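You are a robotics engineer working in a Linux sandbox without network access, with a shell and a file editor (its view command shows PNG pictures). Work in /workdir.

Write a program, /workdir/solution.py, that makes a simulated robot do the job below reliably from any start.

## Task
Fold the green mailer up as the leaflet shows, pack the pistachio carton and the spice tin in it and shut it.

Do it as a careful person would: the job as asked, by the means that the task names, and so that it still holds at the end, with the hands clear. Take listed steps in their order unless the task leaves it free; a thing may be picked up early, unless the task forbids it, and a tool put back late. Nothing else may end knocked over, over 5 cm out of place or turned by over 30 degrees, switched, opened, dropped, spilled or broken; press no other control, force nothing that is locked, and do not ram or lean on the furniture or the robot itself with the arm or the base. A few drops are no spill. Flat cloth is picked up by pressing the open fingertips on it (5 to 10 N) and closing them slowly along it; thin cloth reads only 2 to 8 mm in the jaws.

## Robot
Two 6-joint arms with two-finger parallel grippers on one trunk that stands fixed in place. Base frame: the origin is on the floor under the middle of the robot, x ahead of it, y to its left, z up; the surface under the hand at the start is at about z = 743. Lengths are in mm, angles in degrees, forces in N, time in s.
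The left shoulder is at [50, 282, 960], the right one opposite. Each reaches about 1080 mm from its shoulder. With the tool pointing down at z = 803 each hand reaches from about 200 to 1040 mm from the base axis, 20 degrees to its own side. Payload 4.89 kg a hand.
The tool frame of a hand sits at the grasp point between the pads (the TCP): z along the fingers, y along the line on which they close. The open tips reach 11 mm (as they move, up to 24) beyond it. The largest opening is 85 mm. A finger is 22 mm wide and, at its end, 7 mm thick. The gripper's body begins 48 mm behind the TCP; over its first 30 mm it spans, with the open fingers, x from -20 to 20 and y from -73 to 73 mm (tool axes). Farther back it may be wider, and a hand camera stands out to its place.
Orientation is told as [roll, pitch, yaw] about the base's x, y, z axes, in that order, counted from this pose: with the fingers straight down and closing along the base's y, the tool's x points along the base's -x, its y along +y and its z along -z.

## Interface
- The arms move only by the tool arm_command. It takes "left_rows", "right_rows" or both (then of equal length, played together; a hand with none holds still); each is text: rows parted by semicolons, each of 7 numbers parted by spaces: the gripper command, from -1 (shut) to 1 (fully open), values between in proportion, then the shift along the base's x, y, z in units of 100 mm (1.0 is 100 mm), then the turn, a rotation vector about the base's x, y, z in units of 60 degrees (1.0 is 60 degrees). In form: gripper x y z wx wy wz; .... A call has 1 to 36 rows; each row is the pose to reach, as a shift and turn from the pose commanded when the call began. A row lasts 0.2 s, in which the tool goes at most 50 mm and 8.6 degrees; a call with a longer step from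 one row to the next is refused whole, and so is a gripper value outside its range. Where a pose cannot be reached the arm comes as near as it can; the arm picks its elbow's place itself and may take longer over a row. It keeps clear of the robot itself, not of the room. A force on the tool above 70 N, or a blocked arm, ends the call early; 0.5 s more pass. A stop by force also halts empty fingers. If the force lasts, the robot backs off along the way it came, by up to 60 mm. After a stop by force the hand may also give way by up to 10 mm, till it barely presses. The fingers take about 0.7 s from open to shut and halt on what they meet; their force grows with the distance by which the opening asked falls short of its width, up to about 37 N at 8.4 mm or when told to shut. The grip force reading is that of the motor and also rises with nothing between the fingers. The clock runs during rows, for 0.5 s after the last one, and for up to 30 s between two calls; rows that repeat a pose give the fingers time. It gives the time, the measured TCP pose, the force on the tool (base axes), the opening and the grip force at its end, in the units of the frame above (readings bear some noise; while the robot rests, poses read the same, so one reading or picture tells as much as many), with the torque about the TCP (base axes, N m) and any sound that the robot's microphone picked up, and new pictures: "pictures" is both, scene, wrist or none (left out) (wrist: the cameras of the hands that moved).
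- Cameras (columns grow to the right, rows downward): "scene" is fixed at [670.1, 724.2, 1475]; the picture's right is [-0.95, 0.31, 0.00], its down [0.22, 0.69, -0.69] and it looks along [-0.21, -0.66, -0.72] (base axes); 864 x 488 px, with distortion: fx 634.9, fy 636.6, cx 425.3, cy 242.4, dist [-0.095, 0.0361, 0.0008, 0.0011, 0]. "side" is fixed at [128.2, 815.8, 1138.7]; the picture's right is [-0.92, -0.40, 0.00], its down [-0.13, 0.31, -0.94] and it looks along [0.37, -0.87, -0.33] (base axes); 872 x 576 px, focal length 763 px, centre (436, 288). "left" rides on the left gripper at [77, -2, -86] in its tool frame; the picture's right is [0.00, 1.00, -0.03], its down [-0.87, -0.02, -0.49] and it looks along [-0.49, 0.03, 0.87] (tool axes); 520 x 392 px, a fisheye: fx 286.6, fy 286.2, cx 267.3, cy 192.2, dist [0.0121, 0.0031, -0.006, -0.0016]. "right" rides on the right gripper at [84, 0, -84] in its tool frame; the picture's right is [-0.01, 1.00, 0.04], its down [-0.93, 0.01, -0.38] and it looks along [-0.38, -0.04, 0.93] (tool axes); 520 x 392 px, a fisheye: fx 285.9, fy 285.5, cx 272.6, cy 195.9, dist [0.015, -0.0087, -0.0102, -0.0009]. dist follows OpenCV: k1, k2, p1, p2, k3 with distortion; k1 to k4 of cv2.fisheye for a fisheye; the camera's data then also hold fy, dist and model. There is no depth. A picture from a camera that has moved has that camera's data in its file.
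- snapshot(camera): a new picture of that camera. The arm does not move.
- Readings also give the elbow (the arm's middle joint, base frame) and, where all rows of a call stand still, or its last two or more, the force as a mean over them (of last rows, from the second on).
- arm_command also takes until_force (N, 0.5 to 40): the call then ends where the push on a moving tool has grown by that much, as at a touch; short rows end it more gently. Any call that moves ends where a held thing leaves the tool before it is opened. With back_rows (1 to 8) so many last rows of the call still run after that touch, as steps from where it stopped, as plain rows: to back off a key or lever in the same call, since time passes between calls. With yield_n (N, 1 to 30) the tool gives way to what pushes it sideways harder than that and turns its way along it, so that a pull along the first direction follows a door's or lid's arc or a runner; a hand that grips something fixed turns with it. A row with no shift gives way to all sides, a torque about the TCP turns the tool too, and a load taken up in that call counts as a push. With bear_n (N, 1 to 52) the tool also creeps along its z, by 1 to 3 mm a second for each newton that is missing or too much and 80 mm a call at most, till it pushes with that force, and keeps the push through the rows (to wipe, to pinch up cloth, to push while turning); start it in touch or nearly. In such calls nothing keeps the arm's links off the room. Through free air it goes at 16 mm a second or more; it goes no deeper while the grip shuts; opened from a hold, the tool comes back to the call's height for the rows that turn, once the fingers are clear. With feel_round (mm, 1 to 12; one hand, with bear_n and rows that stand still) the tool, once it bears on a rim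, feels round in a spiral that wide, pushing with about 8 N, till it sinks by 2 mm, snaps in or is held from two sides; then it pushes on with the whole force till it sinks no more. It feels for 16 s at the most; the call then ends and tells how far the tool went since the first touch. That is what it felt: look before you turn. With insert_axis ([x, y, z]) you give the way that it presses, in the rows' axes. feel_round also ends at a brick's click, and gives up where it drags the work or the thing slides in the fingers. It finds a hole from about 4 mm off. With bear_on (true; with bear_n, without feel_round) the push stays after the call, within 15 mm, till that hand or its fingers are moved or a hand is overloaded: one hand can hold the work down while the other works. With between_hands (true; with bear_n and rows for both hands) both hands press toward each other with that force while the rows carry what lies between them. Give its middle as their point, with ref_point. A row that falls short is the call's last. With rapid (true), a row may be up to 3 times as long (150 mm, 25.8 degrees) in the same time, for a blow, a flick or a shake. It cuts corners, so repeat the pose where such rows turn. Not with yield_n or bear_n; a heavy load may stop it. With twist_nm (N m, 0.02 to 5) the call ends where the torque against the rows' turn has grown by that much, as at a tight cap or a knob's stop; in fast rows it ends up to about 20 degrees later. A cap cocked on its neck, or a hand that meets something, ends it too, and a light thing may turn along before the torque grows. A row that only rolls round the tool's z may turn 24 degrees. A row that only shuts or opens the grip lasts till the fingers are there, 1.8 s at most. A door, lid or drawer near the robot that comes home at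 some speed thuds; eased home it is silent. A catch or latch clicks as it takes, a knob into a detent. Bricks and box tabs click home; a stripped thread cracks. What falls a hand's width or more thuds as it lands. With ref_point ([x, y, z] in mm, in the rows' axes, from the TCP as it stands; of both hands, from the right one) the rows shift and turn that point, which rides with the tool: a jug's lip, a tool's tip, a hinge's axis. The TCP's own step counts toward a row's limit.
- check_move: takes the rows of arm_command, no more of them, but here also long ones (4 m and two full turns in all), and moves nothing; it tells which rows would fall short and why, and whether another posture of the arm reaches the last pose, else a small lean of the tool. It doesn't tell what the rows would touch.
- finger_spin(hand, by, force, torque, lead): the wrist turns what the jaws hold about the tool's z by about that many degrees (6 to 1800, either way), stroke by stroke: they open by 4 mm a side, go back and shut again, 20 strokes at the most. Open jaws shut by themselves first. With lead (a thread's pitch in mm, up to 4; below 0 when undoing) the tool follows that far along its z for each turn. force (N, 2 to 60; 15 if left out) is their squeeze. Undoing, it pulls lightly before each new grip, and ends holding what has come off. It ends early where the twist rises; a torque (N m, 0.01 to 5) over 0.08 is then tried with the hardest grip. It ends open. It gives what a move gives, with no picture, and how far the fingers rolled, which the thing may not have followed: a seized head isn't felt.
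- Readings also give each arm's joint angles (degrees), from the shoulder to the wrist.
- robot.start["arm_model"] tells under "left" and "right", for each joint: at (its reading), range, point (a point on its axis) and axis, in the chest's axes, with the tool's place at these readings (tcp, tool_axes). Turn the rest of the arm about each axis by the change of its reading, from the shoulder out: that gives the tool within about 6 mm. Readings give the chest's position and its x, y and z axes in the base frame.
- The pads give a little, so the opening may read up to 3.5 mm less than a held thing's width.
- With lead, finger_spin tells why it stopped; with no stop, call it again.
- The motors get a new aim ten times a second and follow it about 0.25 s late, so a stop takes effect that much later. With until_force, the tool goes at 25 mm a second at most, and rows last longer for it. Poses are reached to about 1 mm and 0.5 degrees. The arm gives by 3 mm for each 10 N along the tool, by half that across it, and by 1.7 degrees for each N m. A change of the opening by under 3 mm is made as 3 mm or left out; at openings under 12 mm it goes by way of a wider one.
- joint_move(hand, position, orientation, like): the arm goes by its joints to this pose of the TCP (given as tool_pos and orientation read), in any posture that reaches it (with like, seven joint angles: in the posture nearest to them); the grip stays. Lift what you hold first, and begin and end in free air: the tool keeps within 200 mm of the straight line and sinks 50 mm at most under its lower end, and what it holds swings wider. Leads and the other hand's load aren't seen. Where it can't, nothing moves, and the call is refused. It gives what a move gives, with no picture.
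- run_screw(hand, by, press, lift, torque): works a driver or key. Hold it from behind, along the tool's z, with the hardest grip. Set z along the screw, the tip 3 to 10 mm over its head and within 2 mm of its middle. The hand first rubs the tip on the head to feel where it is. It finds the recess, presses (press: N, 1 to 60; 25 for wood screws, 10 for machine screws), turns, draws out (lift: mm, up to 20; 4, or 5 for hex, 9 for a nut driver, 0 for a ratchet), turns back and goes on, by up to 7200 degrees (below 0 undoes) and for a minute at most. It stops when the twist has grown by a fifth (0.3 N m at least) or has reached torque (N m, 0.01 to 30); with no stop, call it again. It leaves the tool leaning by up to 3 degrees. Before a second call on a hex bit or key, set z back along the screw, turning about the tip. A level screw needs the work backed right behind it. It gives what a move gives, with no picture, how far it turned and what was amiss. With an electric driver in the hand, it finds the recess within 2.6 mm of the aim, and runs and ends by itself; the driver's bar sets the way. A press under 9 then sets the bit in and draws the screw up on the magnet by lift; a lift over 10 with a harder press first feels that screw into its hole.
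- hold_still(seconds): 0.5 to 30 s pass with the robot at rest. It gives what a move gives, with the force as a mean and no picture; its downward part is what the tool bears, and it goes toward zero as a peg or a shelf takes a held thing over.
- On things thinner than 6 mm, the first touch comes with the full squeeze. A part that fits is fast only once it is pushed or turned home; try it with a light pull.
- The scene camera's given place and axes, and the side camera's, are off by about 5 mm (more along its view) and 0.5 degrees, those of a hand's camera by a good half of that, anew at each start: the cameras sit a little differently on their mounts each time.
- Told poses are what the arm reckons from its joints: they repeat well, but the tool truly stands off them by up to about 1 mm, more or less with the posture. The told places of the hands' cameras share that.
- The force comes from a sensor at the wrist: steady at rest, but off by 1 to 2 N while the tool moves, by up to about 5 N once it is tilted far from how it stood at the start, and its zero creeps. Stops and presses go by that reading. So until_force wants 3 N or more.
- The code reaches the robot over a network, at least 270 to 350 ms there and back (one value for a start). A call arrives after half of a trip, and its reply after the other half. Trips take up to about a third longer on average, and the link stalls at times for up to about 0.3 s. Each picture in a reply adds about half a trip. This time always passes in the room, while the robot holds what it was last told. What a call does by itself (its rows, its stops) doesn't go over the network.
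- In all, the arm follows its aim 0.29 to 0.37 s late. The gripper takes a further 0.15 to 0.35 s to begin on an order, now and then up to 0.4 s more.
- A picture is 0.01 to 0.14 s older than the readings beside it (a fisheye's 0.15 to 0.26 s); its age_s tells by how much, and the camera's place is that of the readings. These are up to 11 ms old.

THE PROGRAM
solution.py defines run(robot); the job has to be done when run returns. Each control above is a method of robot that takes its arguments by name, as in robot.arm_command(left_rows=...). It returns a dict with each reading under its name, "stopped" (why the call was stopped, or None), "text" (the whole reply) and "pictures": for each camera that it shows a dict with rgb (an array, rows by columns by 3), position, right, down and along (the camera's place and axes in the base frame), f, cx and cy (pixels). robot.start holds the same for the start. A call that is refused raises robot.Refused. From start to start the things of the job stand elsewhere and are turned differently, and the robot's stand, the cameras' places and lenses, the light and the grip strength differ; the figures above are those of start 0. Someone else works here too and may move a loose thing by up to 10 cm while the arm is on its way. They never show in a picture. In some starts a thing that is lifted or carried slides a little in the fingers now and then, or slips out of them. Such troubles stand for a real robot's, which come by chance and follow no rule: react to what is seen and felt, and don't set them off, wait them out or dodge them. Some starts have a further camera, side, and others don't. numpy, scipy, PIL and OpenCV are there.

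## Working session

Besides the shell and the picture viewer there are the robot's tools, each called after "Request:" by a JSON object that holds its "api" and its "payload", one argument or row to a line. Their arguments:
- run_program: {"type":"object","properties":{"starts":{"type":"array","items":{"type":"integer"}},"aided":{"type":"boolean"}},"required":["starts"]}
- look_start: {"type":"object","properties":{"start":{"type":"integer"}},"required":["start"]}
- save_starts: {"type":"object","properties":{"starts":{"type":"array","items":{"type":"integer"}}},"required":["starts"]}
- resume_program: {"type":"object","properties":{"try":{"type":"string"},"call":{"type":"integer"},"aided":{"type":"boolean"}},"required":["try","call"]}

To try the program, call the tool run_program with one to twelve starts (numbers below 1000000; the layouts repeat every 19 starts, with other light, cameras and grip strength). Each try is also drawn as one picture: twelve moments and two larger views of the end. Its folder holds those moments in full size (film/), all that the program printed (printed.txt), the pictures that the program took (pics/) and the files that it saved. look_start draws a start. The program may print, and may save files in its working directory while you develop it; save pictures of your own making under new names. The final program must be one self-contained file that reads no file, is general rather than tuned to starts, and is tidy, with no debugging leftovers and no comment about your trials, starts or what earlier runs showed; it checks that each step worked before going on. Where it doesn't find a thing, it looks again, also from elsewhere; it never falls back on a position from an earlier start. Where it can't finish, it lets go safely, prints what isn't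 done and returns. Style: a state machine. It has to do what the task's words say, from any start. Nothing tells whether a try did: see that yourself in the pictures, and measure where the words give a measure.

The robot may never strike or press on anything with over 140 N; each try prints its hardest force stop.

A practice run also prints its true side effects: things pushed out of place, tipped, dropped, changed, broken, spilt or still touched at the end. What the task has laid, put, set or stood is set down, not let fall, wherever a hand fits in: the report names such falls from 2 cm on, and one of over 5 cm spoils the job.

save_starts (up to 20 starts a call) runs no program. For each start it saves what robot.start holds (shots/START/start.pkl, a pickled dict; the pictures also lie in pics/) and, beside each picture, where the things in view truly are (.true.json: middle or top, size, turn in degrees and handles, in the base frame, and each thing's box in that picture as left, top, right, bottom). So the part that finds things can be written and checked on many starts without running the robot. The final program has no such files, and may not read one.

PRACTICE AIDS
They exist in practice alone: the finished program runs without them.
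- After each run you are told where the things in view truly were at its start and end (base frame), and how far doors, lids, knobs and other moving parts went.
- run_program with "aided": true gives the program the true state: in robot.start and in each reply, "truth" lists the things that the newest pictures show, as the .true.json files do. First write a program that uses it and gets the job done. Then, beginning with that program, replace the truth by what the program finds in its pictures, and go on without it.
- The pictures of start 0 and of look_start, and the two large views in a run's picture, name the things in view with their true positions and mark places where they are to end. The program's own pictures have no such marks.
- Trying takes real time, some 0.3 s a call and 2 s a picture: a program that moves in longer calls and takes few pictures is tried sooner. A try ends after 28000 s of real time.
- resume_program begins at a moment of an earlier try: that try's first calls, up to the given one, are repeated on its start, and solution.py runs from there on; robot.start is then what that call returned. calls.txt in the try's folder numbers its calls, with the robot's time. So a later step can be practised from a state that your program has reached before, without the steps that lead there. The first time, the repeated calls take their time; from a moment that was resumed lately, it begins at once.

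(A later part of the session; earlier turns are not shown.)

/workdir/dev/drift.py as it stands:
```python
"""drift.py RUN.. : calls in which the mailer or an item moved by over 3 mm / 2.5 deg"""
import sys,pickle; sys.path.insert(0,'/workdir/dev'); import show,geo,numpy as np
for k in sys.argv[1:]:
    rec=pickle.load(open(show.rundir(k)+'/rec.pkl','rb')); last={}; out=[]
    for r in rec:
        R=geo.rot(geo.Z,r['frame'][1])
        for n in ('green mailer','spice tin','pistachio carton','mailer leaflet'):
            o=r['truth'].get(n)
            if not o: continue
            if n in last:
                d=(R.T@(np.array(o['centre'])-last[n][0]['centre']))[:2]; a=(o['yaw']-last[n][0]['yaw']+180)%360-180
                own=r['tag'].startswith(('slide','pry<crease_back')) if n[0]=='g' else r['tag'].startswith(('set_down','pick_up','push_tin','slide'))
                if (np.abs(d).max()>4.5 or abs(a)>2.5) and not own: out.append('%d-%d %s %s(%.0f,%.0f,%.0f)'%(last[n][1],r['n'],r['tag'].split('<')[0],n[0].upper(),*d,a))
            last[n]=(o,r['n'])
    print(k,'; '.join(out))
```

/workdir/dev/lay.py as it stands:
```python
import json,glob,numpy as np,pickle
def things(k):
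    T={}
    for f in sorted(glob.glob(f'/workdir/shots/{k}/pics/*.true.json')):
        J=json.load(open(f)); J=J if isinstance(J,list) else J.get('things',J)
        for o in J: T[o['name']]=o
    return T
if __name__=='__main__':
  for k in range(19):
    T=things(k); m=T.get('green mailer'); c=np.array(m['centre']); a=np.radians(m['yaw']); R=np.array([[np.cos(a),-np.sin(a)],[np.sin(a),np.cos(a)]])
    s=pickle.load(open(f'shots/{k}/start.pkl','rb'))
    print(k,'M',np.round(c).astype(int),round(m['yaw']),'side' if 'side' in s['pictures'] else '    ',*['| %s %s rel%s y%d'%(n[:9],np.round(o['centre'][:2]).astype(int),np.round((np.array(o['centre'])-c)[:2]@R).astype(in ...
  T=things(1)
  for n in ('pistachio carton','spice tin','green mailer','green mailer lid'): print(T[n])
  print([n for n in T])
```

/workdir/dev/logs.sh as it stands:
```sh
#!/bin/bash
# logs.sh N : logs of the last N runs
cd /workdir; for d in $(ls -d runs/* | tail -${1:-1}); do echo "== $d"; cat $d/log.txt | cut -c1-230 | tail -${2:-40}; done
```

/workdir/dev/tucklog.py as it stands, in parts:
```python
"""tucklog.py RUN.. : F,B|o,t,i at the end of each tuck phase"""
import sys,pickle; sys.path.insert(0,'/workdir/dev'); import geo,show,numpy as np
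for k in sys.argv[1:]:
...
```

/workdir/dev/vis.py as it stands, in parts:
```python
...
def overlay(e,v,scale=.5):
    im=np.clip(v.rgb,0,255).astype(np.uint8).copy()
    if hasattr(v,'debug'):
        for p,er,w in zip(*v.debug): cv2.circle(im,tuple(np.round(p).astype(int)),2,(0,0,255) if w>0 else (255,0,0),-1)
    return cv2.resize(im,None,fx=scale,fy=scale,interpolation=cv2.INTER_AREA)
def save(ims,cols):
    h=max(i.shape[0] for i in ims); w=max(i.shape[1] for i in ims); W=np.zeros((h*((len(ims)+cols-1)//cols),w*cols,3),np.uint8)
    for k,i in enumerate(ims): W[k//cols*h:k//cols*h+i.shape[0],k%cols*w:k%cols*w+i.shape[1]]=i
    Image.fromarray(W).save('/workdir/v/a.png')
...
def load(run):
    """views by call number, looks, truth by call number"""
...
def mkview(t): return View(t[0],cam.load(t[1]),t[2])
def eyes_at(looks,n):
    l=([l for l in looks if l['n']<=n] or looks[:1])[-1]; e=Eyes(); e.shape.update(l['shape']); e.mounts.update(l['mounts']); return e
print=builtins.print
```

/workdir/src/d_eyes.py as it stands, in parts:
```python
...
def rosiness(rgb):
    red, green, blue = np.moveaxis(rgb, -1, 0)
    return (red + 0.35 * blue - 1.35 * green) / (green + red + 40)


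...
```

Request:
{"api": "run_program", "payload": {
  "starts": [7,3,11,6,4,10,13,15],
  "aided": true
}}

```text
start 7: the program ran to its end; ended at 926 s after 427 calls; force stops 0; side effects: none; picture: runs/048_start7/film.png
truly, at the start (base frame, mm): green mailer middle [551.0, -234.0, 734.0], turned -67.0 degrees; pistachio carton middle [644.0, 173.0, 742.0], turned 10.0 degrees; green mailer inside top [555.0, -233.0, 736.0], turned -67.0 degrees; spice tin middle [534.0, -432.0, 741.0], turned -92.0 degrees; green mailer right front ear middle [517.0, -374.0, 734.0], turned to -0.0 degrees (shut 90.0, open 0.0); green mailer right wall top middle [613.0, -380.0, 734.0], turned to 0.0 degrees (shut 90.0, open 0.0); green mailer right inner wall middle [626.0, -410.0, 734.0], turned to 0.0 degrees (shut 90.0, open 0.0); green mailer right outer wall middle [600.0, -349.0, 734.0], turned to -0.0 degrees (shut 90.0, open 0.0); green mailer front wall middle [471.0, -269.0, 734.0], turned to 0.0 degrees (shut 90.0, open 0.0); green mailer left inner wall middle [476.0, -59.0, 734.0], turned to 0.0 degrees (shut 90.0, open 0.0); green mailer left back ear middle [585.0, -95.0, 734.0], turned to 0.0 degrees (shut 90.0, open 0.0); green mailer left wall top middle [489.0, -89.0, 734.0], turned to 0.0 degrees (shut 90.0, open 0.0); green mailer left lid wing middle [669.0, -70.0, 734.0], turned to 0.0 degrees (shut 90.0, open 0.0); green mailer left outer wall middle [502.0, -120.0, 734.0], turned to -0.0 degrees (shut 90.0, open 0.0); green mailer right back ear middle [675.0, -307.0, 734.0], turned to 0.0 degrees (shut 90.0, open 0.0); green mailer back wall middle [631.0, -200.0, 734.0], turned to -0.0 degrees (shut 90.0, open 0.0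)
truly, at the end (base frame, mm): green mailer middle [615.0, -251.0, 734.0], turned -92.0 degrees; pistachio carton middle [620.0, -233.0, 745.0], turned -2.0 degrees; green mailer inside top [619.0, -251.0, 736.0], turned -92.0 degrees; spice tin middle [635.0, -303.0, 744.0], turned -113.0 degrees; green mailer left wall top middle [619.0, -161.0, 795.0], turned to 89.7 degrees (shut 90.0, open 0.0); green mailer right wall top middle [611.0, -341.0, 795.0], turned to 92.7 degrees (shut 90.0, open 0.0); green mailer right front ear middle [579.0, -340.0, 764.0], turned to 89.5 degrees (shut 90.0, open 0.0); green mailer left front ear middle [587.0, -160.0, 764.0], turned to 89.5 degrees (shut 90.0, open 0.0); green mailer left lid wing middle [619.0, -169.0, 770.0], turned to 89.0 degrees (shut 90.0, open 0.0); green mailer right lid wing middle [612.0, -334.0, 770.0], turned to 89.0 degrees (shut 90.0, open 0.0); green mailer left outer wall middle [619.0, -158.0, 765.0], turned to 89.5 degrees (shut 90.0, open 0.0); green mailer right outer wall middle [611.0, -345.0, 765.0], turned to 89.6 degrees (shut 90.0, open 0.0); green mailer left inner wall middle [619.0, -165.0, 765.0], turned to 89.6 degrees (shut 90.0, open 0.0); green mailer right inner wall middle [611.0, -337.0, 765.0], turned to 86.7 degrees (shut 90.0, open 0.0); green mailer left back ear middle [650.0, -162.0, 763.0], turned to 89.5 degrees (shut 90.0, open 0.0); green mailer right back ear middle [642.0, -343.0, 763.0], turned to 89.5 degrees (shut 90.0, open 0.0)
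truly, parts that move: green mailer right front ear turns from 90 (shut) to 0 (open) degrees: -0 at the start, -4.1 to 141.9 on the way, 89.5 at the end; green mailer right wall top turns from 90 (shut) to 0 (open) degrees: 0 at the start, -0.2 to 93.9 on the way, 92.7 at the end; green mailer right inner wall turns from 90 (shut) to 0 (open) degrees: 0 at the start, 0 to 110.1 on the way, 86.7 at the end; green mailer right outer wall turns from 90 (shut) to 0 (open) degrees: -0 at the start, -0 to 90.4 on the way, 89.6 at the end; green mailer front wall turns from 90 (shut) to 0 (open) degrees: 0 at the start, 0 to 139.6 on the way, 89.1 at the end; green mailer left inner wall turns from 90 (shut) to 0 (open) degrees: 0 at the start, 0 to 110.6 on the way, 89.6 at the end; green mailer left back ear turns from 90 (shut) to 0 (open) degrees: 0 at the start, -1 to 134.7 on the way, 89.5 at the end; green mailer left wall top turns from 90 (shut) to 0 (open) degrees: 0 at the start, -0.1 to 90.4 on the way, 89.7 at the end

start 3: the program ran to its end; ended at 1056 s after 496 calls; force stops 0; side effects: none; picture: runs/048_start3/film.png
truly, at the start (base frame, mm): green mailer middle [470.0, -15.0, 749.0], turned -61.0 degrees; pistachio carton middle [495.0, 254.0, 756.0], turned -83.0 degrees; green mailer inside top [473.0, -14.0, 750.0], turned -61.0 degrees; spice tin middle [428.0, -381.0, 756.0], turned -80.0 degrees; green mailer right inner wall middle [561.0, -183.0, 749.0], turned to 0.0 degrees (shut 90.0, open 0.0); green mailer right wall top middle [545.0, -154.0, 749.0], turned to 0.0 degrees (shut 90.0, open 0.0); green mailer right outer wall middle [529.0, -124.0, 749.0], turned to -0.0 degrees (shut 90.0, open 0.0);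 green mailer left lid wing middle [571.0, 159.0, 749.0], turned to 0.0 degrees (shut 90.0, open 0.0); green mailer right front ear middle [449.0, -157.0, 749.0], turned to -0.0 degrees (shut 90.0, open 0.0); green mailer left back ear middle [490.0, 126.0, 749.0], turned to 0.0 degrees (shut 90.0, open 0.0); green mailer right back ear middle [600.0, -75.0, 749.0], turned to 0.0 degrees (shut 90.0, open 0.0); green mailer lid middle [621.0, 67.0, 749.0], turned to -0.0 degrees (shut 90.0, open 0.0); green mailer back wall middle [546.0, 26.0, 749.0], turned to -0.0 degrees (shut 90.0, open 0.0); green mailer left outer wall middle [410.0, 93.0, 749.0], turned to -0.0 degrees (shut 90.0, open 0.0); green mailer tuck flap middle [693.0, 106.0, 749.0], turned to -0.0 degrees (shut 90.0, open 0.0); green mailer left wall top middle [394.0, 123.0, 749.0], turned to 0.0 degrees (shut 90.0, open 0.0)
truly, at the end (base frame, mm): green mailer middle [591.0, -23.0, 749.0], turned -94.0 degrees; pistachio carton middle [590.0, -5.0, 759.0], turned -4.0 degrees; green mailer inside top [595.0, -23.0, 750.0], turned -94.0 degrees; spice tin middle [608.0, -76.0, 759.0], turned -24.0 degrees; green mailer right wall top middle [585.0, -113.0, 810.0], turned to 92.6 degrees (shut 90.0, open 0.0); green mailer left wall top middle [598.0, 67.0, 810.0], turned to 92.7 degrees (shut 90.0, open 0.0); green mailer left front ear middle [566.0, 69.0, 778.0], turned to 89.5 degrees (shut 90.0, open 0.0); green mailer right front ear middle [553.0, -111.0, 778.0], turned to 89.5 degrees (shut 90.0, open 0.0); green mailer right lid wing middle [586.0, -105.0, 785.0], turned to 89.0 degrees (shut 90.0, open 0.0); green mailer right outer wall middle [585.0, -116.0, 779.0], turned to 89.6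 degrees (shut 90.0, open 0.0); green mailer left lid wing middle [598.0, 59.0, 785.0], turned to 89.0 degrees (shut 90.0, open 0.0); green mailer left outer wall middle [598.0, 70.0, 779.0], turned to 89.6 degrees (shut 90.0, open 0.0); green mailer right inner wall middle [585.0, -109.0, 779.0], turned to 86.7 degrees (shut 90.0, open 0.0); green mailer left inner wall middle [597.0, 63.0, 779.0], turned to 86.7 degrees (shut 90.0, open 0.0); green mailer right back ear middle [616.0, -115.0, 777.0], turned to 89.5 degrees (shut 90.0, open 0.0); green mailer left back ear middle [628.0, 65.0, 777.0], turned to 89.5 degrees (shut 90.0, open 0.0)
truly, parts that move: green mailer right inner wall turns from 90 (shut) to 0 (open) degrees: 0 at the start, 0 to 114.1 on the way, 86.7 at the end; green mailer right wall top turns from 90 (shut) to 0 (open) degrees: 0 at the start, -0.2 to 93.8 on the way, 92.6 at the end; green mailer right outer wall turns from 90 (shut) to 0 (open) degrees: -0 at the start, -0.2 to 90.5 on the way, 89.6 at the end; green mailer left lid wing turns from 90 (shut) to 0 (open) degrees: 0 at the start, -0.3 to 93.4 on the way, 89 at the end; green mailer right front ear turns from 90 (shut) to 0 (open) degrees: -0 at the start, -3.3 to 140.7 on the way, 89.5 at the end; green mailer left back ear turns from 90 (shut) to 0 (open) degrees: 0 at the start, -1.3 to 136.7 on the way, 89.5 at the end; green mailer right back ear turns from 90 (shut) to 0 (open) degrees: 0 at the start, -1.3 to 139.9 on the way, 89.5 at the end; green mailer lid turns from 90 (shut) to 0 (open) degrees: -0 at the start, -1.2 to 91.2 on the way, 91.2 at the end

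start 11: the program ran to its end; ended at 934 s after 411 calls; force stops 0; side effects: none; picture: runs/048_start11/film.png
truly, at the start (base frame, mm): green mailer middle [662.0, -16.0, 735.0], turned -126.0 degrees; pistachio carton middle [696.0, 229.0, 742.0], turned -67.0 degrees; green mailer inside top [665.0, -19.0, 737.0], turned -126.0 degrees; spice tin middle [567.0, -338.0, 742.0], turned -84.0 degrees; green mailer left front ear middle [661.0, 127.0, 735.0], turned to -0.0 degrees (shut 90.0, open 0.0); green mailer front wall middle [592.0, 35.0, 735.0], turned to 0.0 degrees (shut 90.0, open 0.0); green mailer right inner wall middle [548.0, -170.0, 735.0], turned to 0.0 degrees (shut 90.0, open 0.0); green mailer right wall top middle [568.0, -143.0, 735.0], turned to 0.0 degrees (shut 90.0, open 0.0); green mailer right outer wall middle [588.0, -116.0, 735.0], turned to -0.0 degrees (shut 90.0, open 0.0); green mailer right front ear middle [524.0, -58.0, 735.0], turned to -0.0 degrees (shut 90.0, open 0.0); green mailer right back ear middle [662.0, -160.0, 735.0], turned to 0.0 degrees (shut 90.0, open 0.0); green mailer left outer wall middle [735.0, 84.0, 735.0], turned to -0.0 degrees (shut 90.0, open 0.0); green mailer left wall top middle [755.0, 111.0, 735.0], turned to 0.0 degrees (shut 90.0, open 0.0); green mailer left inner wall middle [775.0, 138.0, 735.0], turned to 0.0 degrees (shut 90.0, open 0.0); green mailer right lid wing middle [739.0, -203.0, 735.0], turned to 0.0 degrees (shut 90.0, open 0.0); green mailer back wall middle [732.0, -68.0, 735.0], turned to -0.0 degrees (shut 90.0, open 0.0)
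truly, at the end (base frame, mm): green mailer middle [614.0, -10.0, 735.0], turned -94.0 degrees; pistachio carton middle [615.0, 6.0, 745.0], turned -4.0 degrees; green mailer inside top [618.0, -10.0, 737.0], turned -94.0 degrees; spice tin middle [629.0, -59.0, 745.0], turned -23.0 degrees; green mailer right wall top middle [608.0, -100.0, 796.0], turned to 92.7 degrees (shut 90.0, open 0.0); green mailer left wall top middle [619.0, 80.0, 796.0], turned to 91.8 degrees (shut 90.0, open 0.0); green mailer right front ear middle [576.0, -98.0, 765.0], turned to 89.5 degrees (shut 90.0, open 0.0); green mailer left front ear middle [588.0, 82.0, 765.0], turned to 89.5 degrees (shut 90.0, open 0.0); green mailer right lid wing middle [609.0, -92.0, 771.0], turned to 89.0 degrees (shut 90.0, open 0.0); green mailer right outer wall middle [608.0, -103.0, 766.0], turned to 89.6 degrees (shut 90.0, open 0.0); green mailer left lid wing middle [620.0, 72.0, 771.0], turned to 89.0 degrees (shut 90.0, open 0.0); green mailer left outer wall middle [620.0, 83.0, 766.0], turned to 89.6 degrees (shut 90.0, open 0.0); green mailer right inner wall middle [608.0, -96.0, 766.0], turned to 86.6 degrees (shut 90.0, open 0.0); green mailer left inner wall middle [619.0, 76.0, 766.0], turned to 87.5 degrees (shut 90.0, open 0.0); green mailer right back ear middle [639.0, -102.0, 764.0], turned to 89.5 degrees (shut 90.0, open 0.0); green mailer left back ear middle [650.0, 78.0, 764.0], turned to 89.5 degrees (shut 90.0, open 0.0)
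truly, parts that move: green mailer left front ear turns from 90 (shut) to 0 (open) degrees: -0 at the start, -3.2 to 141.2 on the way, 89.5 at the end; green mailer front wall turns from 90 (shut) to 0 (open) degrees: 0 at the start, 0 to 138.7 on the way, 89.2 at the end; green mailer right inner wall turns from 90 (shut) to 0 (open) degrees: 0 at the start, 0 to 110.8 on the way, 86.6 at the end; green mailer right wall top turns from 90 (shut) to 0 (open) degrees: 0 at the start, -0.2 to 93.9 on the way, 92.7 at the end; green mailer right outer wall turns from 90 (shut) to 0 (open) degrees: -0 at the start, -0.1 to 90.4 on the way, 89.6 at the end; green mailer right front ear turns from 90 (shut) to 0 (open) degrees: -0 at the start, -3.2 to 141.2 on the way, 89.5 at the end; green mailer right back ear turns from 90 (shut) to 0 (open) degrees: 0 at the start, -1 to 138.3 on the way, 89.5 at the end; green mailer left outer wall turns from 90 (shut) to 0 (open) degrees: -0 at the start, -0 to 90.8 on the way, 89.6 at the end

start 6: the program ran to its end; ended at 928 s after 443 calls; force stops 0; side effects: none; picture: runs/048_start6/film.png
truly, at the start (base frame, mm): green mailer middle [641.0, 20.0, 747.0], turned -67.0 degrees; pistachio carton middle [449.0, 217.0, 754.0], turned 83.0 degrees; green mailer inside top [644.0, 22.0, 749.0], turned -67.0 degrees; spice tin middle [854.0, -258.0, 754.0], turned -72.0 degrees; green mailer left inner wall middle [566.0, 196.0, 747.0], turned to 0.0 degrees (shut 90.0, open 0.0); green mailer left wall top middle [579.0, 165.0, 747.0], turned to 0.0 degrees (shut 90.0, open 0.0); green mailer left outer wall middle [592.0, 134.0, 747.0], turned to -0.0 degrees (shut 90.0, open 0.0); green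 mailer left back ear middle [674.0, 159.0, 747.0], turned to 0.0 degrees (shut 90.0, open 0.0); green mailer right front ear middle [607.0, -119.0, 747.0], turned to -0.0 degrees (shut 90.0, open 0.0); green mailer right inner wall middle [715.0, -156.0, 747.0], turned to 0.0 degrees (shut 90.0, open 0.0); green mailer left front ear middle [517.0, 92.0, 747.0], turned to -0.0 degrees (shut 90.0, open 0.0); green mailer right wall top middle [702.0, -125.0, 747.0], turned to 0.0 degrees (shut 90.0, open 0.0); green mailer right outer wall middle [689.0, -94.0, 747.0], turned to -0.0 degrees (shut 90.0, open 0.0); green mailer left lid wing middle [759.0, 184.0, 747.0], turned to 0.0 degrees (shut 90.0, open 0.0); green mailer back wall middle [721.0, 54.0, 747.0], turned to -0.0 degrees (shut 90.0, open 0.0); green mailer right back ear middle [764.0, -52.0, 747.0], turned to 0.0 degrees (shut 90.0, open 0.0)
truly, at the end (base frame, mm): green mailer middle [652.0, 17.0, 747.0], turned -77.0 degrees; pistachio carton middle [647.0, 33.0, 757.0], turned -167.0 degrees; green mailer inside top [656.0, 18.0, 749.0], turned -77.0 degrees; spice tin middle [682.0, -22.0, 757.0], turned -25.0 degrees; green mailer left wall top middle [632.0, 105.0, 808.0], turned to 91.6 degrees (shut 90.0, open 0.0); green mailer right wall top middle [672.0, -71.0, 808.0], turned to 91.5 degrees (shut 90.0, open 0.0); green mailer left front ear middle [601.0, 98.0, 777.0], turned to 89.5 degrees (shut 90.0, open 0.0); green mailer right front ear middle [641.0, -78.0, 777.0], turned to 89.5 degrees (shut 90.0, open 0.0); green mailer left lid wing middle [634.0, 97.0, 784.0], turned to 89.0 degrees (shut 90.0, open 0.0); green mailer left outer wall middle [631.0, 108.0, 778.0], turned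 to 89.6 degrees (shut 90.0, open 0.0); green mailer right lid wing middle [671.0, -63.0, 784.0], turned to 89.0 degrees (shut 90.0, open 0.0); green mailer right outer wall middle [673.0, -74.0, 778.0], turned to 89.5 degrees (shut 90.0, open 0.0); green mailer left inner wall middle [632.0, 101.0, 778.0], turned to 87.7 degrees (shut 90.0, open 0.0); green mailer right inner wall middle [671.0, -67.0, 778.0], turned to 87.8 degrees (shut 90.0, open 0.0); green mailer left back ear middle [662.0, 112.0, 776.0], turned to 89.5 degrees (shut 90.0, open 0.0); green mailer right back ear middle [702.0, -64.0, 776.0], turned to 89.5 degrees (shut 90.0, open 0.0)
truly, parts that move: green mailer left inner wall turns from 90 (shut) to 0 (open) degrees: 0 at the start, 0 to 113.1 on the way, 87.7 at the end; green mailer left wall top turns from 90 (shut) to 0 (open) degrees: 0 at the start, -0.2 to 92.9 on the way, 91.6 at the end; green mailer left outer wall turns from 90 (shut) to 0 (open) degrees: -0 at the start, -0 to 93.4 on the way, 89.6 at the end; green mailer left back ear turns from 90 (shut) to 0 (open) degrees: 0 at the start, -1.2 to 136.6 on the way, 89.5 at the end; green mailer right front ear turns from 90 (shut) to 0 (open) degrees: -0 at the start, -2.8 to 143.3 on the way, 89.5 at the end; green mailer right inner wall turns from 90 (shut) to 0 (open) degrees: 0 at the start, 0 to 109.2 on the way, 87.8 at the end; green mailer left front ear turns from 90 (shut) to 0 (open) degrees: -0 at the start, -2.8 to 140.7 on the way, 89.5 at the end; green mailer right wall top turns from 90 (shut) to 0 (open) degrees: 0 at the start, -0.2 to 92.7 on the way, 91.5 at the end

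start 4: the program ran to its end; ended at 179 s after 96 calls; force stops 0; side effects: none; picture: runs/048_start4/film.png
truly, at the start (base frame, mm): green mailer middle [524.0, -68.0, 743.0], turned -113.0 degrees; pistachio carton middle [527.0, 344.0, 750.0], turned 158.0 degrees; green mailer inside top [527.0, -69.0, 745.0], turned -113.0 degrees; spice tin middle [580.0, -315.0, 751.0], turned -94.0 degrees; green mailer right lid wing middle [642.0, -232.0, 743.0], turned to 0.0 degrees (shut 90.0, open 0.0); green mailer right back ear middle [557.0, -207.0, 743.0], turned to 0.0 degrees (shut 90.0, open 0.0); green mailer lid middle [682.0, -136.0, 743.0], turned to -0.0 degrees (shut 90.0, open 0.0); green mailer back wall middle [604.0, -102.0, 743.0], turned to -0.0 degrees (shut 90.0, open 0.0); green mailer right outer wall middle [475.0, -182.0, 743.0], turned to -0.0 degrees (shut 90.0, open 0.0); green mailer right wall top middle [462.0, -213.0, 743.0], turned to 0.0 degrees (shut 90.0, open 0.0); green mailer right inner wall middle [449.0, -244.0, 743.0], turned to 0.0 degrees (shut 90.0, open 0.0); green mailer tuck flap middle [757.0, -168.0, 743.0], turned to -0.0 degrees (shut 90.0, open 0.0); green mailer left inner wall middle [599.0, 108.0, 743.0], turned to 0.0 degrees (shut 90.0, open 0.0); green mailer left wall top middle [586.0, 77.0, 743.0], turned to 0.0 degrees (shut 90.0, open 0.0); green mailer right front ear middle [400.0, -140.0, 743.0], turned to -0.0 degrees (shut 90.0, open 0.0); green mailer left front ear middle [490.0, 71.0, 743.0], turned to -0.0 degrees (shut 90.0, open 0.0)
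truly, at the end (base frame, mm): green mailer middle [524.0, -68.0, 743.0], turned -113.0 degrees; pistachio carton middle [527.0, 344.0, 750.0], turned 158.0 degrees; green mailer inside top [527.0, -69.0, 745.0], turned -113.0 degrees; spice tin middle [580.0, -315.0, 751.0], turned -94.0 degrees; green mailer right inner wall middle [449.0, -244.0, 743.0], turned to -0.0 degrees (shut 90.0, open 0.0); green mailer right wall top middle [462.0, -213.0, 743.0], turned to 0.1 degrees (shut 90.0, open 0.0); green mailer left front ear middle [490.0, 71.0, 743.0], turned to -0.0 degrees (shut 90.0, open 0.0); green mailer right outer wall middle [475.0, -182.0, 743.0], turned to -0.0 degrees (shut 90.0, open 0.0); green mailer left inner wall middle [599.0, 108.0, 743.0], turned to -0.0 degrees (shut 90.0, open 0.0); green mailer left wall top middle [586.0, 77.0, 743.0], turned to 0.0 degrees (shut 90.0, open 0.0); green mailer right front ear middle [400.0, -140.0, 743.0], turned to 0.0 degrees (shut 90.0, open 0.0); green mailer left outer wall middle [572.0, 46.0, 743.0], turned to -0.0 degrees (shut 90.0, open 0.0); green mailer right back ear middle [557.0, -207.0, 743.0], turned to 0.0 degrees (shut 90.0, open 0.0); green mailer front wall middle [444.0, -34.0, 743.0], turned to 0.0 degrees (shut 90.0, open 0.0); green mailer left back ear middle [648.0, 4.0, 743.0], turned to 0.0 degrees (shut 90.0, open 0.0); green mailer right lid wing middle [642.0, -232.0, 743.0], turned to 0.0 degrees (shut 90.0, open 0.0)
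truly, parts that move: green mailer right lid wing turns from 90 (shut) to 0 (open) degrees: 0 at the start, 0 to 0 on the way, 0 at the end; green mailer right back ear turns from 90 (shut) to 0 (open) degrees: 0 at the start, 0 to 0 on the way, 0 at the end; green mailer lid turns from 90 (shut) to 0 (open) degrees: -0 at the start, -0 to -0 on the way, 0 at the end; green mailer back wall turns from 90 (shut) to 0 (open) degrees: -0 at the start, -0 to -0 on the way, -0 at the end; green mailer right outer wall turns from 90 (shut) to 0 (open) degrees: -0 at the start, -0 to -0 on the way, -0 at the end; green mailer right wall top turns from 90 (shut) to 0 (open) degrees: 0 at the start, 0 to 0.1 on the way, 0.1 at the end; green mailer right inner wall turns from 90 (shut) to 0 (open) degrees: 0 at the start, 0 to 0 on the way, -0 at the end; green mailer tuck flap turns from 90 (shut) to 0 (open) degrees: -0 at the start, -0 to -0 on the way, 0 at the end

start 10: the program ran to its end; ended at 827 s after 392 calls; force stops 0; side effects: none; picture: runs/048_start10/film.png
truly, at the start (base frame, mm): green mailer middle [568.0, 137.0, 742.0], turned -97.0 degrees; pistachio carton middle [496.0, 505.0, 748.0], turned -1.0 degrees; green mailer inside top [572.0, 137.0, 743.0], turned -97.0 degrees; spice tin middle [695.0, -121.0, 748.0], turned -62.0 degrees; green mailer right back ear middle [640.0, 13.0, 742.0], turned to 0.0 degrees (shut 90.0, open 0.0); green mailer right inner wall middle [546.0, -53.0, 742.0], turned to 0.0 degrees (shut 90.0, open 0.0); green mailer right wall top middle [550.0, -20.0, 742.0], turned to 0.0 degrees (shut 90.0, open 0.0); green mailer right lid wing middle [728.0, 14.0, 742.0], turned to 0.0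 degrees (shut 90.0, open 0.0); green mailer right outer wall middle [554.0, 14.0, 742.0], turned to -0.0 degrees (shut 90.0, open 0.0); green mailer right front ear middle [470.0, 33.0, 742.0], turned to -0.0 degrees (shut 90.0, open 0.0); green mailer back wall middle [655.0, 127.0, 742.0], turned to -0.0 degrees (shut 90.0, open 0.0); green mailer left inner wall middle [590.0, 327.0, 742.0], turned to 0.0 degrees (shut 90.0, open 0.0); green mailer lid middle [739.0, 117.0, 742.0], turned to -0.0 degrees (shut 90.0, open 0.0); green mailer left wall top middle [586.0, 294.0, 742.0], turned to 0.0 degrees (shut 90.0, open 0.0); green mailer left outer wall middle [582.0, 260.0, 742.0], turned to -0.0 degrees (shut 90.0, open 0.0); green mailer left back ear middle [666.0, 242.0, 742.0], turned to 0.0 degrees (shut 90.0, open 0.0)
truly, at the end (base frame, mm): green mailer middle [610.0, 142.0, 742.0], turned -78.0 degrees; pistachio carton middle [608.0, 159.0, 751.0], turned 12.0 degrees; green mailer inside top [614.0, 143.0, 743.0], turned -78.0 degrees; spice tin middle [644.0, 97.0, 751.0], turned -44.0 degrees; green mailer right wall top middle [629.0, 54.0, 803.0], turned to 92.0 degrees (shut 90.0, open 0.0); green mailer left wall top middle [591.0, 230.0, 803.0], turned to 92.7 degrees (shut 90.0, open 0.0); green mailer right front ear middle [598.0, 47.0, 771.0], turned to 89.5 degrees (shut 90.0, open 0.0); green mailer left front ear middle [560.0, 223.0, 771.0], turned to 89.5 degrees (shut 90.0, open 0.0); green mailer right lid wing middle [628.0, 61.0, 778.0], turned to 89.0 degrees (shut 90.0, open 0.0); green mailer right outer wall middle [630.0, 50.0, 773.0], turned to 89.6 degrees (shut 90.0, open 0.0); green mailer left lid wing middle [593.0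, 223.0, 778.0], turned to 89.0 degrees (shut 90.0, open 0.0); green mailer left outer wall middle [590.0, 233.0, 773.0], turned to 89.6 degrees (shut 90.0, open 0.0); green mailer right inner wall middle [628.0, 57.0, 773.0], turned to 87.3 degrees (shut 90.0, open 0.0); green mailer left inner wall middle [592.0, 226.0, 773.0], turned to 86.7 degrees (shut 90.0, open 0.0); green mailer right back ear middle [659.0, 60.0, 771.0], turned to 89.5 degrees (shut 90.0, open 0.0); green mailer left back ear middle [621.0, 236.0, 771.0], turned to 89.5 degrees (shut 90.0, open 0.0)
truly, parts that move: green mailer right back ear turns from 90 (shut) to 0 (open) degrees: 0 at the start, -1.1 to 137.6 on the way, 89.5 at the end; green mailer right inner wall turns from 90 (shut) to 0 (open) degrees: 0 at the start, 0 to 110.7 on the way, 87.3 at the end; green mailer right wall top turns from 90 (shut) to 0 (open) degrees: 0 at the start, -0.2 to 93.2 on the way, 92 at the end; green mailer right lid wing turns from 90 (shut) to 0 (open) degrees: 0 at the start, -0.7 to 94.2 on the way, 89 at the end; green mailer right outer wall turns from 90 (shut) to 0 (open) degrees: -0 at the start, -0.1 to 90.5 on the way, 89.6 at the end; green mailer right front ear turns from 90 (shut) to 0 (open) degrees: -0 at the start, -3.2 to 140.6 on the way, 89.5 at the end; green mailer back wall turns from 90 (shut) to 0 (open) degrees: -0 at the start, -0 to 135.2 on the way, 91.3 at the end; green mailer left inner wall turns from 90 (shut) to 0 (open) degrees: 0 at the start, 0 to 110.2 on the way, 86.7 at the end

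start 13: the program ran to its end; ended at 952 s after 430 calls; force stops 0; side effects: none; picture: runs/048_start13/film.png
truly, at the start (base frame, mm): green mailer middle [459.0, -42.0, 750.0], turned -68.0 degrees; pistachio carton middle [557.0, 253.0, 757.0], turned -105.0 degrees; green mailer inside top [463.0, -40.0, 752.0], turned -68.0 degrees; spice tin middle [472.0, -429.0, 758.0], turned -113.0 degrees; green mailer right inner wall middle [531.0, -219.0, 750.0], turned to 0.0 degrees (shut 90.0, open 0.0); green mailer right wall top middle [518.0, -188.0, 750.0], turned to 0.0 degrees (shut 90.0, open 0.0); green mailer right outer wall middle [505.0, -157.0, 750.0], turned to -0.0 degrees (shut 90.0, open 0.0); green mailer right back ear middle [581.0, -116.0, 750.0], turned to 0.0 degrees (shut 90.0, open 0.0); green mailer right front ear middle [423.0, -180.0, 750.0], turned to -0.0 degrees (shut 90.0, open 0.0); green mailer right lid wing middle [659.0, -74.0, 750.0], turned to 0.0 degrees (shut 90.0, open 0.0); green mailer left lid wing middle [580.0, 120.0, 750.0], turned to 0.0 degrees (shut 90.0, open 0.0); green mailer left back ear middle [495.0, 97.0, 750.0], turned to 0.0 degrees (shut 90.0, open 0.0); green mailer left inner wall middle [387.0, 135.0, 750.0], turned to 0.0 degrees (shut 90.0, open 0.0); green mailer left wall top middle [400.0, 105.0, 750.0], turned to 0.0 degrees (shut 90.0, open 0.0); green mailer left outer wall middle [412.0, 73.0, 750.0], turned to -0.0 degrees (shut 90.0, open 0.0); green mailer back wall middle [540.0, -9.0, 750.0], turned to -0.0 degrees (shut 90.0, open 0.0)
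truly, at the end (base frame, mm): green mailer middle [626.0, -59.0, 750.0], turned -94.0 degrees; pistachio carton middle [629.0, -42.0, 760.0], turned -4.0 degrees; green mailer inside top [630.0, -59.0, 752.0], turned -94.0 degrees; spice tin middle [637.0, -108.0, 761.0], turned -49.0 degrees; green mailer left wall top middle [632.0, 31.0, 811.0], turned to 90.1 degrees (shut 90.0, open 0.0); green mailer right wall top middle [619.0, -149.0, 811.0], turned to 91.7 degrees (shut 90.0, open 0.0); green mailer left front ear middle [601.0, 33.0, 780.0], turned to 89.5 degrees (shut 90.0, open 0.0); green mailer right front ear middle [587.0, -146.0, 780.0], turned to 89.5 degrees (shut 90.0, open 0.0); green mailer left lid wing middle [632.0, 23.0, 786.0], turned to 89.0 degrees (shut 90.0, open 0.0); green mailer left outer wall middle [633.0, 35.0, 781.0], turned to 89.5 degrees (shut 90.0, open 0.0); green mailer right lid wing middle [620.0, -141.0, 786.0], turned to 89.0 degrees (shut 90.0, open 0.0); green mailer right outer wall middle [619.0, -152.0, 781.0], turned to 89.5 degrees (shut 90.0, open 0.0); green mailer left inner wall middle [632.0, 27.0, 781.0], turned to 89.2 degrees (shut 90.0, open 0.0); green mailer right inner wall middle [619.0, -145.0, 781.0], turned to 87.6 degrees (shut 90.0, open 0.0); green mailer right back ear middle [650.0, -151.0, 779.0], turned to 89.5 degrees (shut 90.0, open 0.0); green mailer left back ear middle [663.0, 29.0, 779.0], turned to 89.5 degrees (shut 90.0, open 0.0)
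truly, parts that move: green mailer right inner wall turns from 90 (shut) to 0 (open) degrees: 0 at the start, 0 to 115.9 on the way, 87.6 at the end; green mailer right wall top turns from 90 (shut) to 0 (open) degrees: 0 at the start, -0.2 to 92.9 on the way, 91.7 at the end; green mailer right outer wall turns from 90 (shut) to 0 (open) degrees: -0 at the start, -0.1 to 90.5 on the way, 89.5 at the end; green mailer right back ear turns from 90 (shut) to 0 (open) degrees: 0 at the start, -1.1 to 136.8 on the way, 89.5 at the end; green mailer right front ear turns from 90 (shut) to 0 (open) degrees: -0 at the start, -3.4 to 138.3 on the way, 89.5 at the end; green mailer right lid wing turns from 90 (shut) to 0 (open) degrees: 0 at the start, -0.5 to 95.7 on the way, 89 at the end; green mailer left lid wing turns from 90 (shut) to 0 (open) degrees: 0 at the start, -0.3 to 91.8 on the way, 89 at the end; green mailer left back ear turns from 90 (shut) to 0 (open) degrees: 0 at the start, -1.1 to 139.4 on the way, 89.5 at the end

start 15: the program ran to its end; ended at 924 s after 433 calls; force stops 0; side effects: none; picture: runs/048_start15/film.png
truly, at the start (base frame, mm): green mailer middle [570.0, -206.0, 732.0], turned -52.0 degrees; pistachio carton middle [593.0, 144.0, 739.0], turned 97.0 degrees; green mailer inside top [573.0, -204.0, 733.0], turned -52.0 degrees; spice tin middle [492.0, -455.0, 739.0], turned -104.0 degrees; green mailer left lid wing middle [641.0, -17.0, 732.0], turned to 0.0 degrees (shut 90.0, open 0.0); green mailer left back ear middle [566.0, -63.0, 732.0], turned to 0.0 degrees (shut 90.0, open 0.0); green mailer lid middle [705.0, -100.0, 732.0], turned to -0.0 degrees (shut 90.0, open 0.0); green mailer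 tuck flap middle [769.0, -49.0, 732.0], turned to -0.0 degrees (shut 90.0, open 0.0); green mailer back wall middle [638.0, -152.0, 732.0], turned to -0.0 degrees (shut 90.0, open 0.0); green mailer left outer wall middle [493.0, -109.0, 732.0], turned to -0.0 degrees (shut 90.0, open 0.0); green mailer left wall top middle [472.0, -82.0, 732.0], turned to 0.0 degrees (shut 90.0, open 0.0); green mailer left inner wall middle [451.0, -56.0, 732.0], turned to 0.0 degrees (shut 90.0, open 0.0); green mailer right lid wing middle [770.0, -181.0, 732.0], turned to 0.0 degrees (shut 90.0, open 0.0); green mailer right front ear middle [573.0, -350.0, 732.0], turned to -0.0 degrees (shut 90.0, open 0.0); green mailer left front ear middle [431.0, -169.0, 732.0], turned to -0.0 degrees (shut 90.0, open 0.0); green mailer right back ear middle [708.0, -244.0, 732.0], turned to 0.0 degrees (shut 90.0, open 0.0)
truly, at the end (base frame, mm): green mailer middle [614.0, -216.0, 732.0], turned -92.0 degrees; pistachio carton middle [617.0, -200.0, 742.0], turned 176.0 degrees; green mailer inside top [618.0, -217.0, 733.0], turned -92.0 degrees; spice tin middle [632.0, -264.0, 742.0], turned -118.0 degrees; green mailer left wall top middle [617.0, -126.0, 793.0], turned to 92.1 degrees (shut 90.0, open 0.0); green mailer right wall top middle [610.0, -307.0, 793.0], turned to 92.7 degrees (shut 90.0, open 0.0); green mailer right front ear middle [578.0, -305.0, 762.0], turned to 89.5 degrees (shut 90.0, open 0.0); green mailer left front ear middle [585.0, -125.0, 762.0], turned to 89.5 degrees (shut 90.0, open 0.0); green mailer left lid wing middle [618.0, -134.0, 768.0], turned to 89.0 degrees (shut 90.0, open 0.0); green mailer right lid wing middle [611.0, -299.0, 768.0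], turned to 89.0 degrees (shut 90.0, open 0.0); green mailer left outer wall middle [617.0, -123.0, 763.0], turned to 89.6 degrees (shut 90.0, open 0.0); green mailer right outer wall middle [610.0, -310.0, 763.0], turned to 89.6 degrees (shut 90.0, open 0.0); green mailer left inner wall middle [617.0, -130.0, 763.0], turned to 87.2 degrees (shut 90.0, open 0.0); green mailer right inner wall middle [611.0, -303.0, 763.0], turned to 86.6 degrees (shut 90.0, open 0.0); green mailer left back ear middle [648.0, -128.0, 761.0], turned to 89.5 degrees (shut 90.0, open 0.0); green mailer right back ear middle [641.0, -308.0, 761.0], turned to 89.5 degrees (shut 90.0, open 0.0)
truly, parts that move: green mailer left lid wing turns from 90 (shut) to 0 (open) degrees: 0 at the start, -0.1 to 93.5 on the way, 89 at the end; green mailer left back ear turns from 90 (shut) to 0 (open) degrees: 0 at the start, -1.3 to 136.2 on the way, 89.5 at the end; green mailer lid turns from 90 (shut) to 0 (open) degrees: -0 at the start, -1.2 to 91.2 on the way, 91.2 at the end; green mailer tuck flap turns from 90 (shut) to 0 (open) degrees: -0 at the start, -0 to 111.1 on the way, 88.3 at the end; green mailer back wall turns from 90 (shut) to 0 (open) degrees: -0 at the start, -0 to 135.3 on the way, 91.3 at the end; green mailer left outer wall turns from 90 (shut) to 0 (open) degrees: -0 at the start, -0 to 91.5 on the way, 89.6 at the end; green mailer left wall top turns from 90 (shut) to 0 (open) degrees: 0 at the start, -0.1 to 93.4 on the way, 92.1 at the end; green mailer left inner wall turns from 90 (shut) to 0 (open) degrees: 0 at the start, 0 to 110.6 on the way, 87.2 at the end
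```

```bash
cd /workdir; dev/logs.sh 8 99 | grep -E '==|!!|can:|Error|rss' | cut -c1-150
```

```text
== runs/048_start10
@392 !! The mailer is folded, packed and shut.
rss 304 cpu 29
== runs/048_start11
@411 !! The mailer is folded, packed and shut.
rss 301 cpu 28
== runs/048_start13
@430 !! The mailer is folded, packed and shut.
rss 301 cpu 33
== runs/048_start15
@39 !! square blank: stopped in row 10 (right hand): the held thing left the tool; the commanded pose is now the measured one
@433 !! The mailer is folded, packed and shut.
rss 304 cpu 33
== runs/048_start3
@40 !! square blank: the jaws are empty
@355 !! pack tin: stopped in row 2 (right hand): the held thing left the tool; the commanded pose is now the measured one
@496 !! The mailer is folded, packed and shut.
rss 300 cpu 37
== runs/048_start4
@30 !! square blank: the spice tin is not under the hand
@46 !! square blank: the spice tin is not under the hand
@68 !! square blank: the spice tin is not under the hand
@90 !! square blank: the spice tin is not under the hand
@96 !! Not done: 'square blank' and the steps after it.
rss 304 cpu 25
== runs/048_start6
@356 !! pack carton: stopped in row 1 (left hand): the held thing left the tool; the commanded pose is now the measured one
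@443 !! The mailer is folded, packed and shut.
rss 301 cpu 36
== runs/048_start7
@427 !! The mailer is folded, packed and shut.
rss 304 cpu 31
```

```bash
cd /workdir && cp -r src src_048; grep -h -E 'spice|pista' runs/048_*/log.txt | awk '{print $1,$2}' | sort | tr '\n' ' ' | sed 's/ pista//g; s/ spice/ s/g'; echo; python3 dev/tucklog.py 48/{3,6,7,10,11,13,15}; python3 dev/drift.py 48/{3,6,7,10,11,13,15}; cat > /tmp/t.py <<'E'
import sys; sys.path.insert(0,'/workdir/dev')
from vis import *
V,looks,TT=load('48/4'); e=eyes_at(looks,30); ims=[]
for n in (24,30):
    v=mkview(V[n]); ims.append(overlay(e,v,.4))
ims.append(cv2.resize(np.clip(rosiness(v.rgb)*500,0,255).astype(np.uint8),None,fx=.4,fy=.4)[...,None].repeat(3,2))
save(ims,3)
E
python3 /tmp/t.py; python3 -c "
from PIL import Image
i=Image.open('/workdir/runs/048_start6/film.png'); print(i.size); i.resize((1200,1200*i.size[1]//i.size[0])).save('/workdir/v/b.png')"
```

```text
@30 !! @46 !! @68 !! @90 !! 0.61 0.72 0.74 0.77 0.77 0.78 0.78 0.79 0.80 0.80 0.81 0.81 0.81 0.81 0.82 0.83 0.83 0.83 0.84 0.84 s 0.61 s 0.61 s 0.61 s 0.62 s 0.85 s 0.87 s 0.89 s 0.89 s 0.90 s 0.90 s 0.90 s 0.91 s 0.92 s 0.92 s 0.92 s 0.92 s 0.93 s 0.93 s 0.93 s 0.93 s 0.93 s 0.93 s 0.93 s 0.93 s 0.94 s 0.94 s 0.94 s 0.95 s 0.95 
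48/3@270 L rim 89,88|90,58,60 M-0,0,-0** press 88,87|90,94,87 end 88,87|90,93,87
48/3@307 R rim 88,87|90,48,66 M-0,0,-0** press 89,88|90,93,87 end 89,89|90,93,87
48/6@240 L rim 87,86|90,44,70 M0,0,-0** press 86,86|90,92,88 end 86,86|90,92,88
48/6@278 R rim 87,87|90,65,55 M1,1,-0** press 89,89|90,92,88 end 89,89|90,92,88
48/7@246 L rim 88,85|90,64,57 M-0,0,-0 press 83,83|90,84,96** end 86,86|90,90,90
48/7@285 R rim 87,87|89,64,56 M1,1,-0** press 89,89|90,93,87 end 89,89|90,93,87
48/10@218 L rim 88,88|89,68,54 M-0,-0,-0** press 86,86|90,94,86 end 86,86|90,93,87
48/10@255 R rim 87,87|90,63,57 M0,-0,0** press 89,88|90,93,88 end 89,89|90,92,87
48/11@240 L rim 88,87|90,44,70 M-1,0,-0** press 87,86|90,92,88 end 87,86|90,92,88
48/11@277 R rim 88,87|90,57,61 M0,1,-1** press 89,89|90,94,87 end 89,89|90,93,87
48/13@241 L rim 88,87|90,67,54 M-0,0,0 press 85,84|90,87,93** end 87,85|90,90,89
48/13@278 R rim 87,87|90,43,72 M-1,1,1** press 89,89|90,92,88 end 89,89|90,92,88
48/15@255 L rim 87,87|90,52,67 M1,0,-0** press 87,86|90,93,88 end 87,87|90,92,87
48/15@292 R rim 88,87|89,62,59 M1,1,0** press 89,89|90,94,87 end 89,89|90,93,86
48/3 
48/6 257-258 tuck_inner_wall G(-5,1,0)
48/7 
48/10 88-89 fold_front_wall G(0,5,-2)
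48/11 111-112 fold_front_wall G(-1,6,-2)
48/13 86-87 fold_front_wall G(-0,5,-1)
48/15 126-127 fold_front_wall G(1,5,-2)
(1280, 1000)Traceback (most recent call last):
  File "/tmp/t.py", line 5, in <module>
    v=mkview(V[n]); ims.append(overlay(e,v,.4))
             ~^^^
KeyError: 24
```

View /workdir/v/a.png

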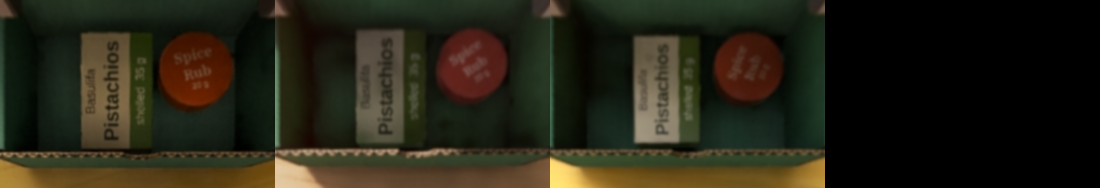

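View /workdir/v/b.png

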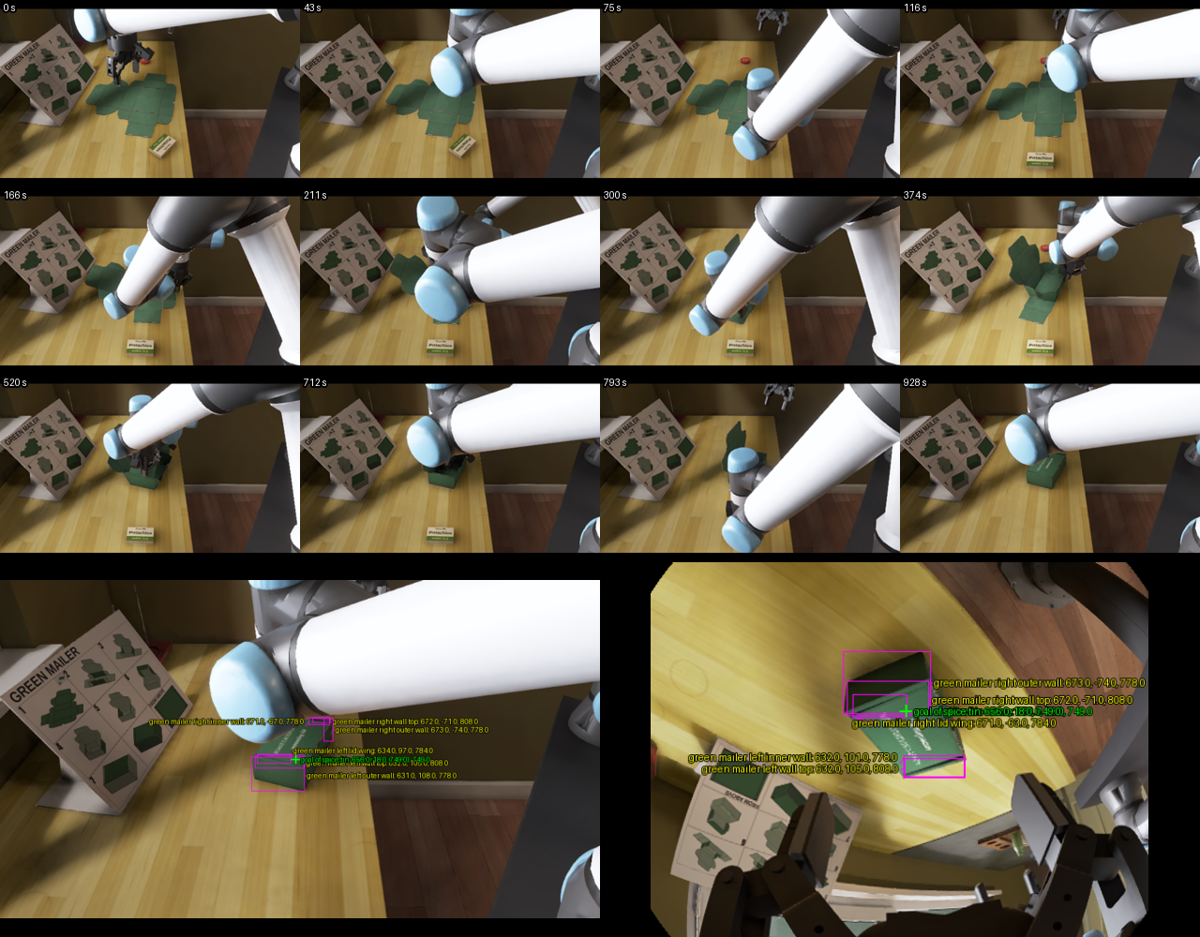

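```bash
cd /workdir && cat > /tmp/t.py <<'E'
import sys; sys.path.insert(0,'/workdir/dev')
from vis import *
ims=[]
V,looks,TT=load('48/4'); e=eyes_at(looks,30); v=mkview(V[30]); ims.append(overlay(e,v,.4))
ims.append(cv2.resize(np.clip(rosiness(v.rgb)*400+80,0,255).astype(np.uint8),None,fx=.4,fy=.4)[...,None].repeat(3,2))
save(ims,3)
E
python3 /tmp/t.py; grep -B1 -A1 'pista 0.61' runs/048_*/log.txt | cut -c1-120
```

```text
runs/048_start11/log.txt-@336 push tin aside m0.99 err 0.1 -0.1 -1.0 y-0.0 iR=90(87!)
runs/048_start11/log.txt:  pista 0.61 at [-335.   41.] err [2. 1.] -1
runs/048_start11/log.txt-  pista 0.72 at [-17.   7.] err [6. 0.] 0
```

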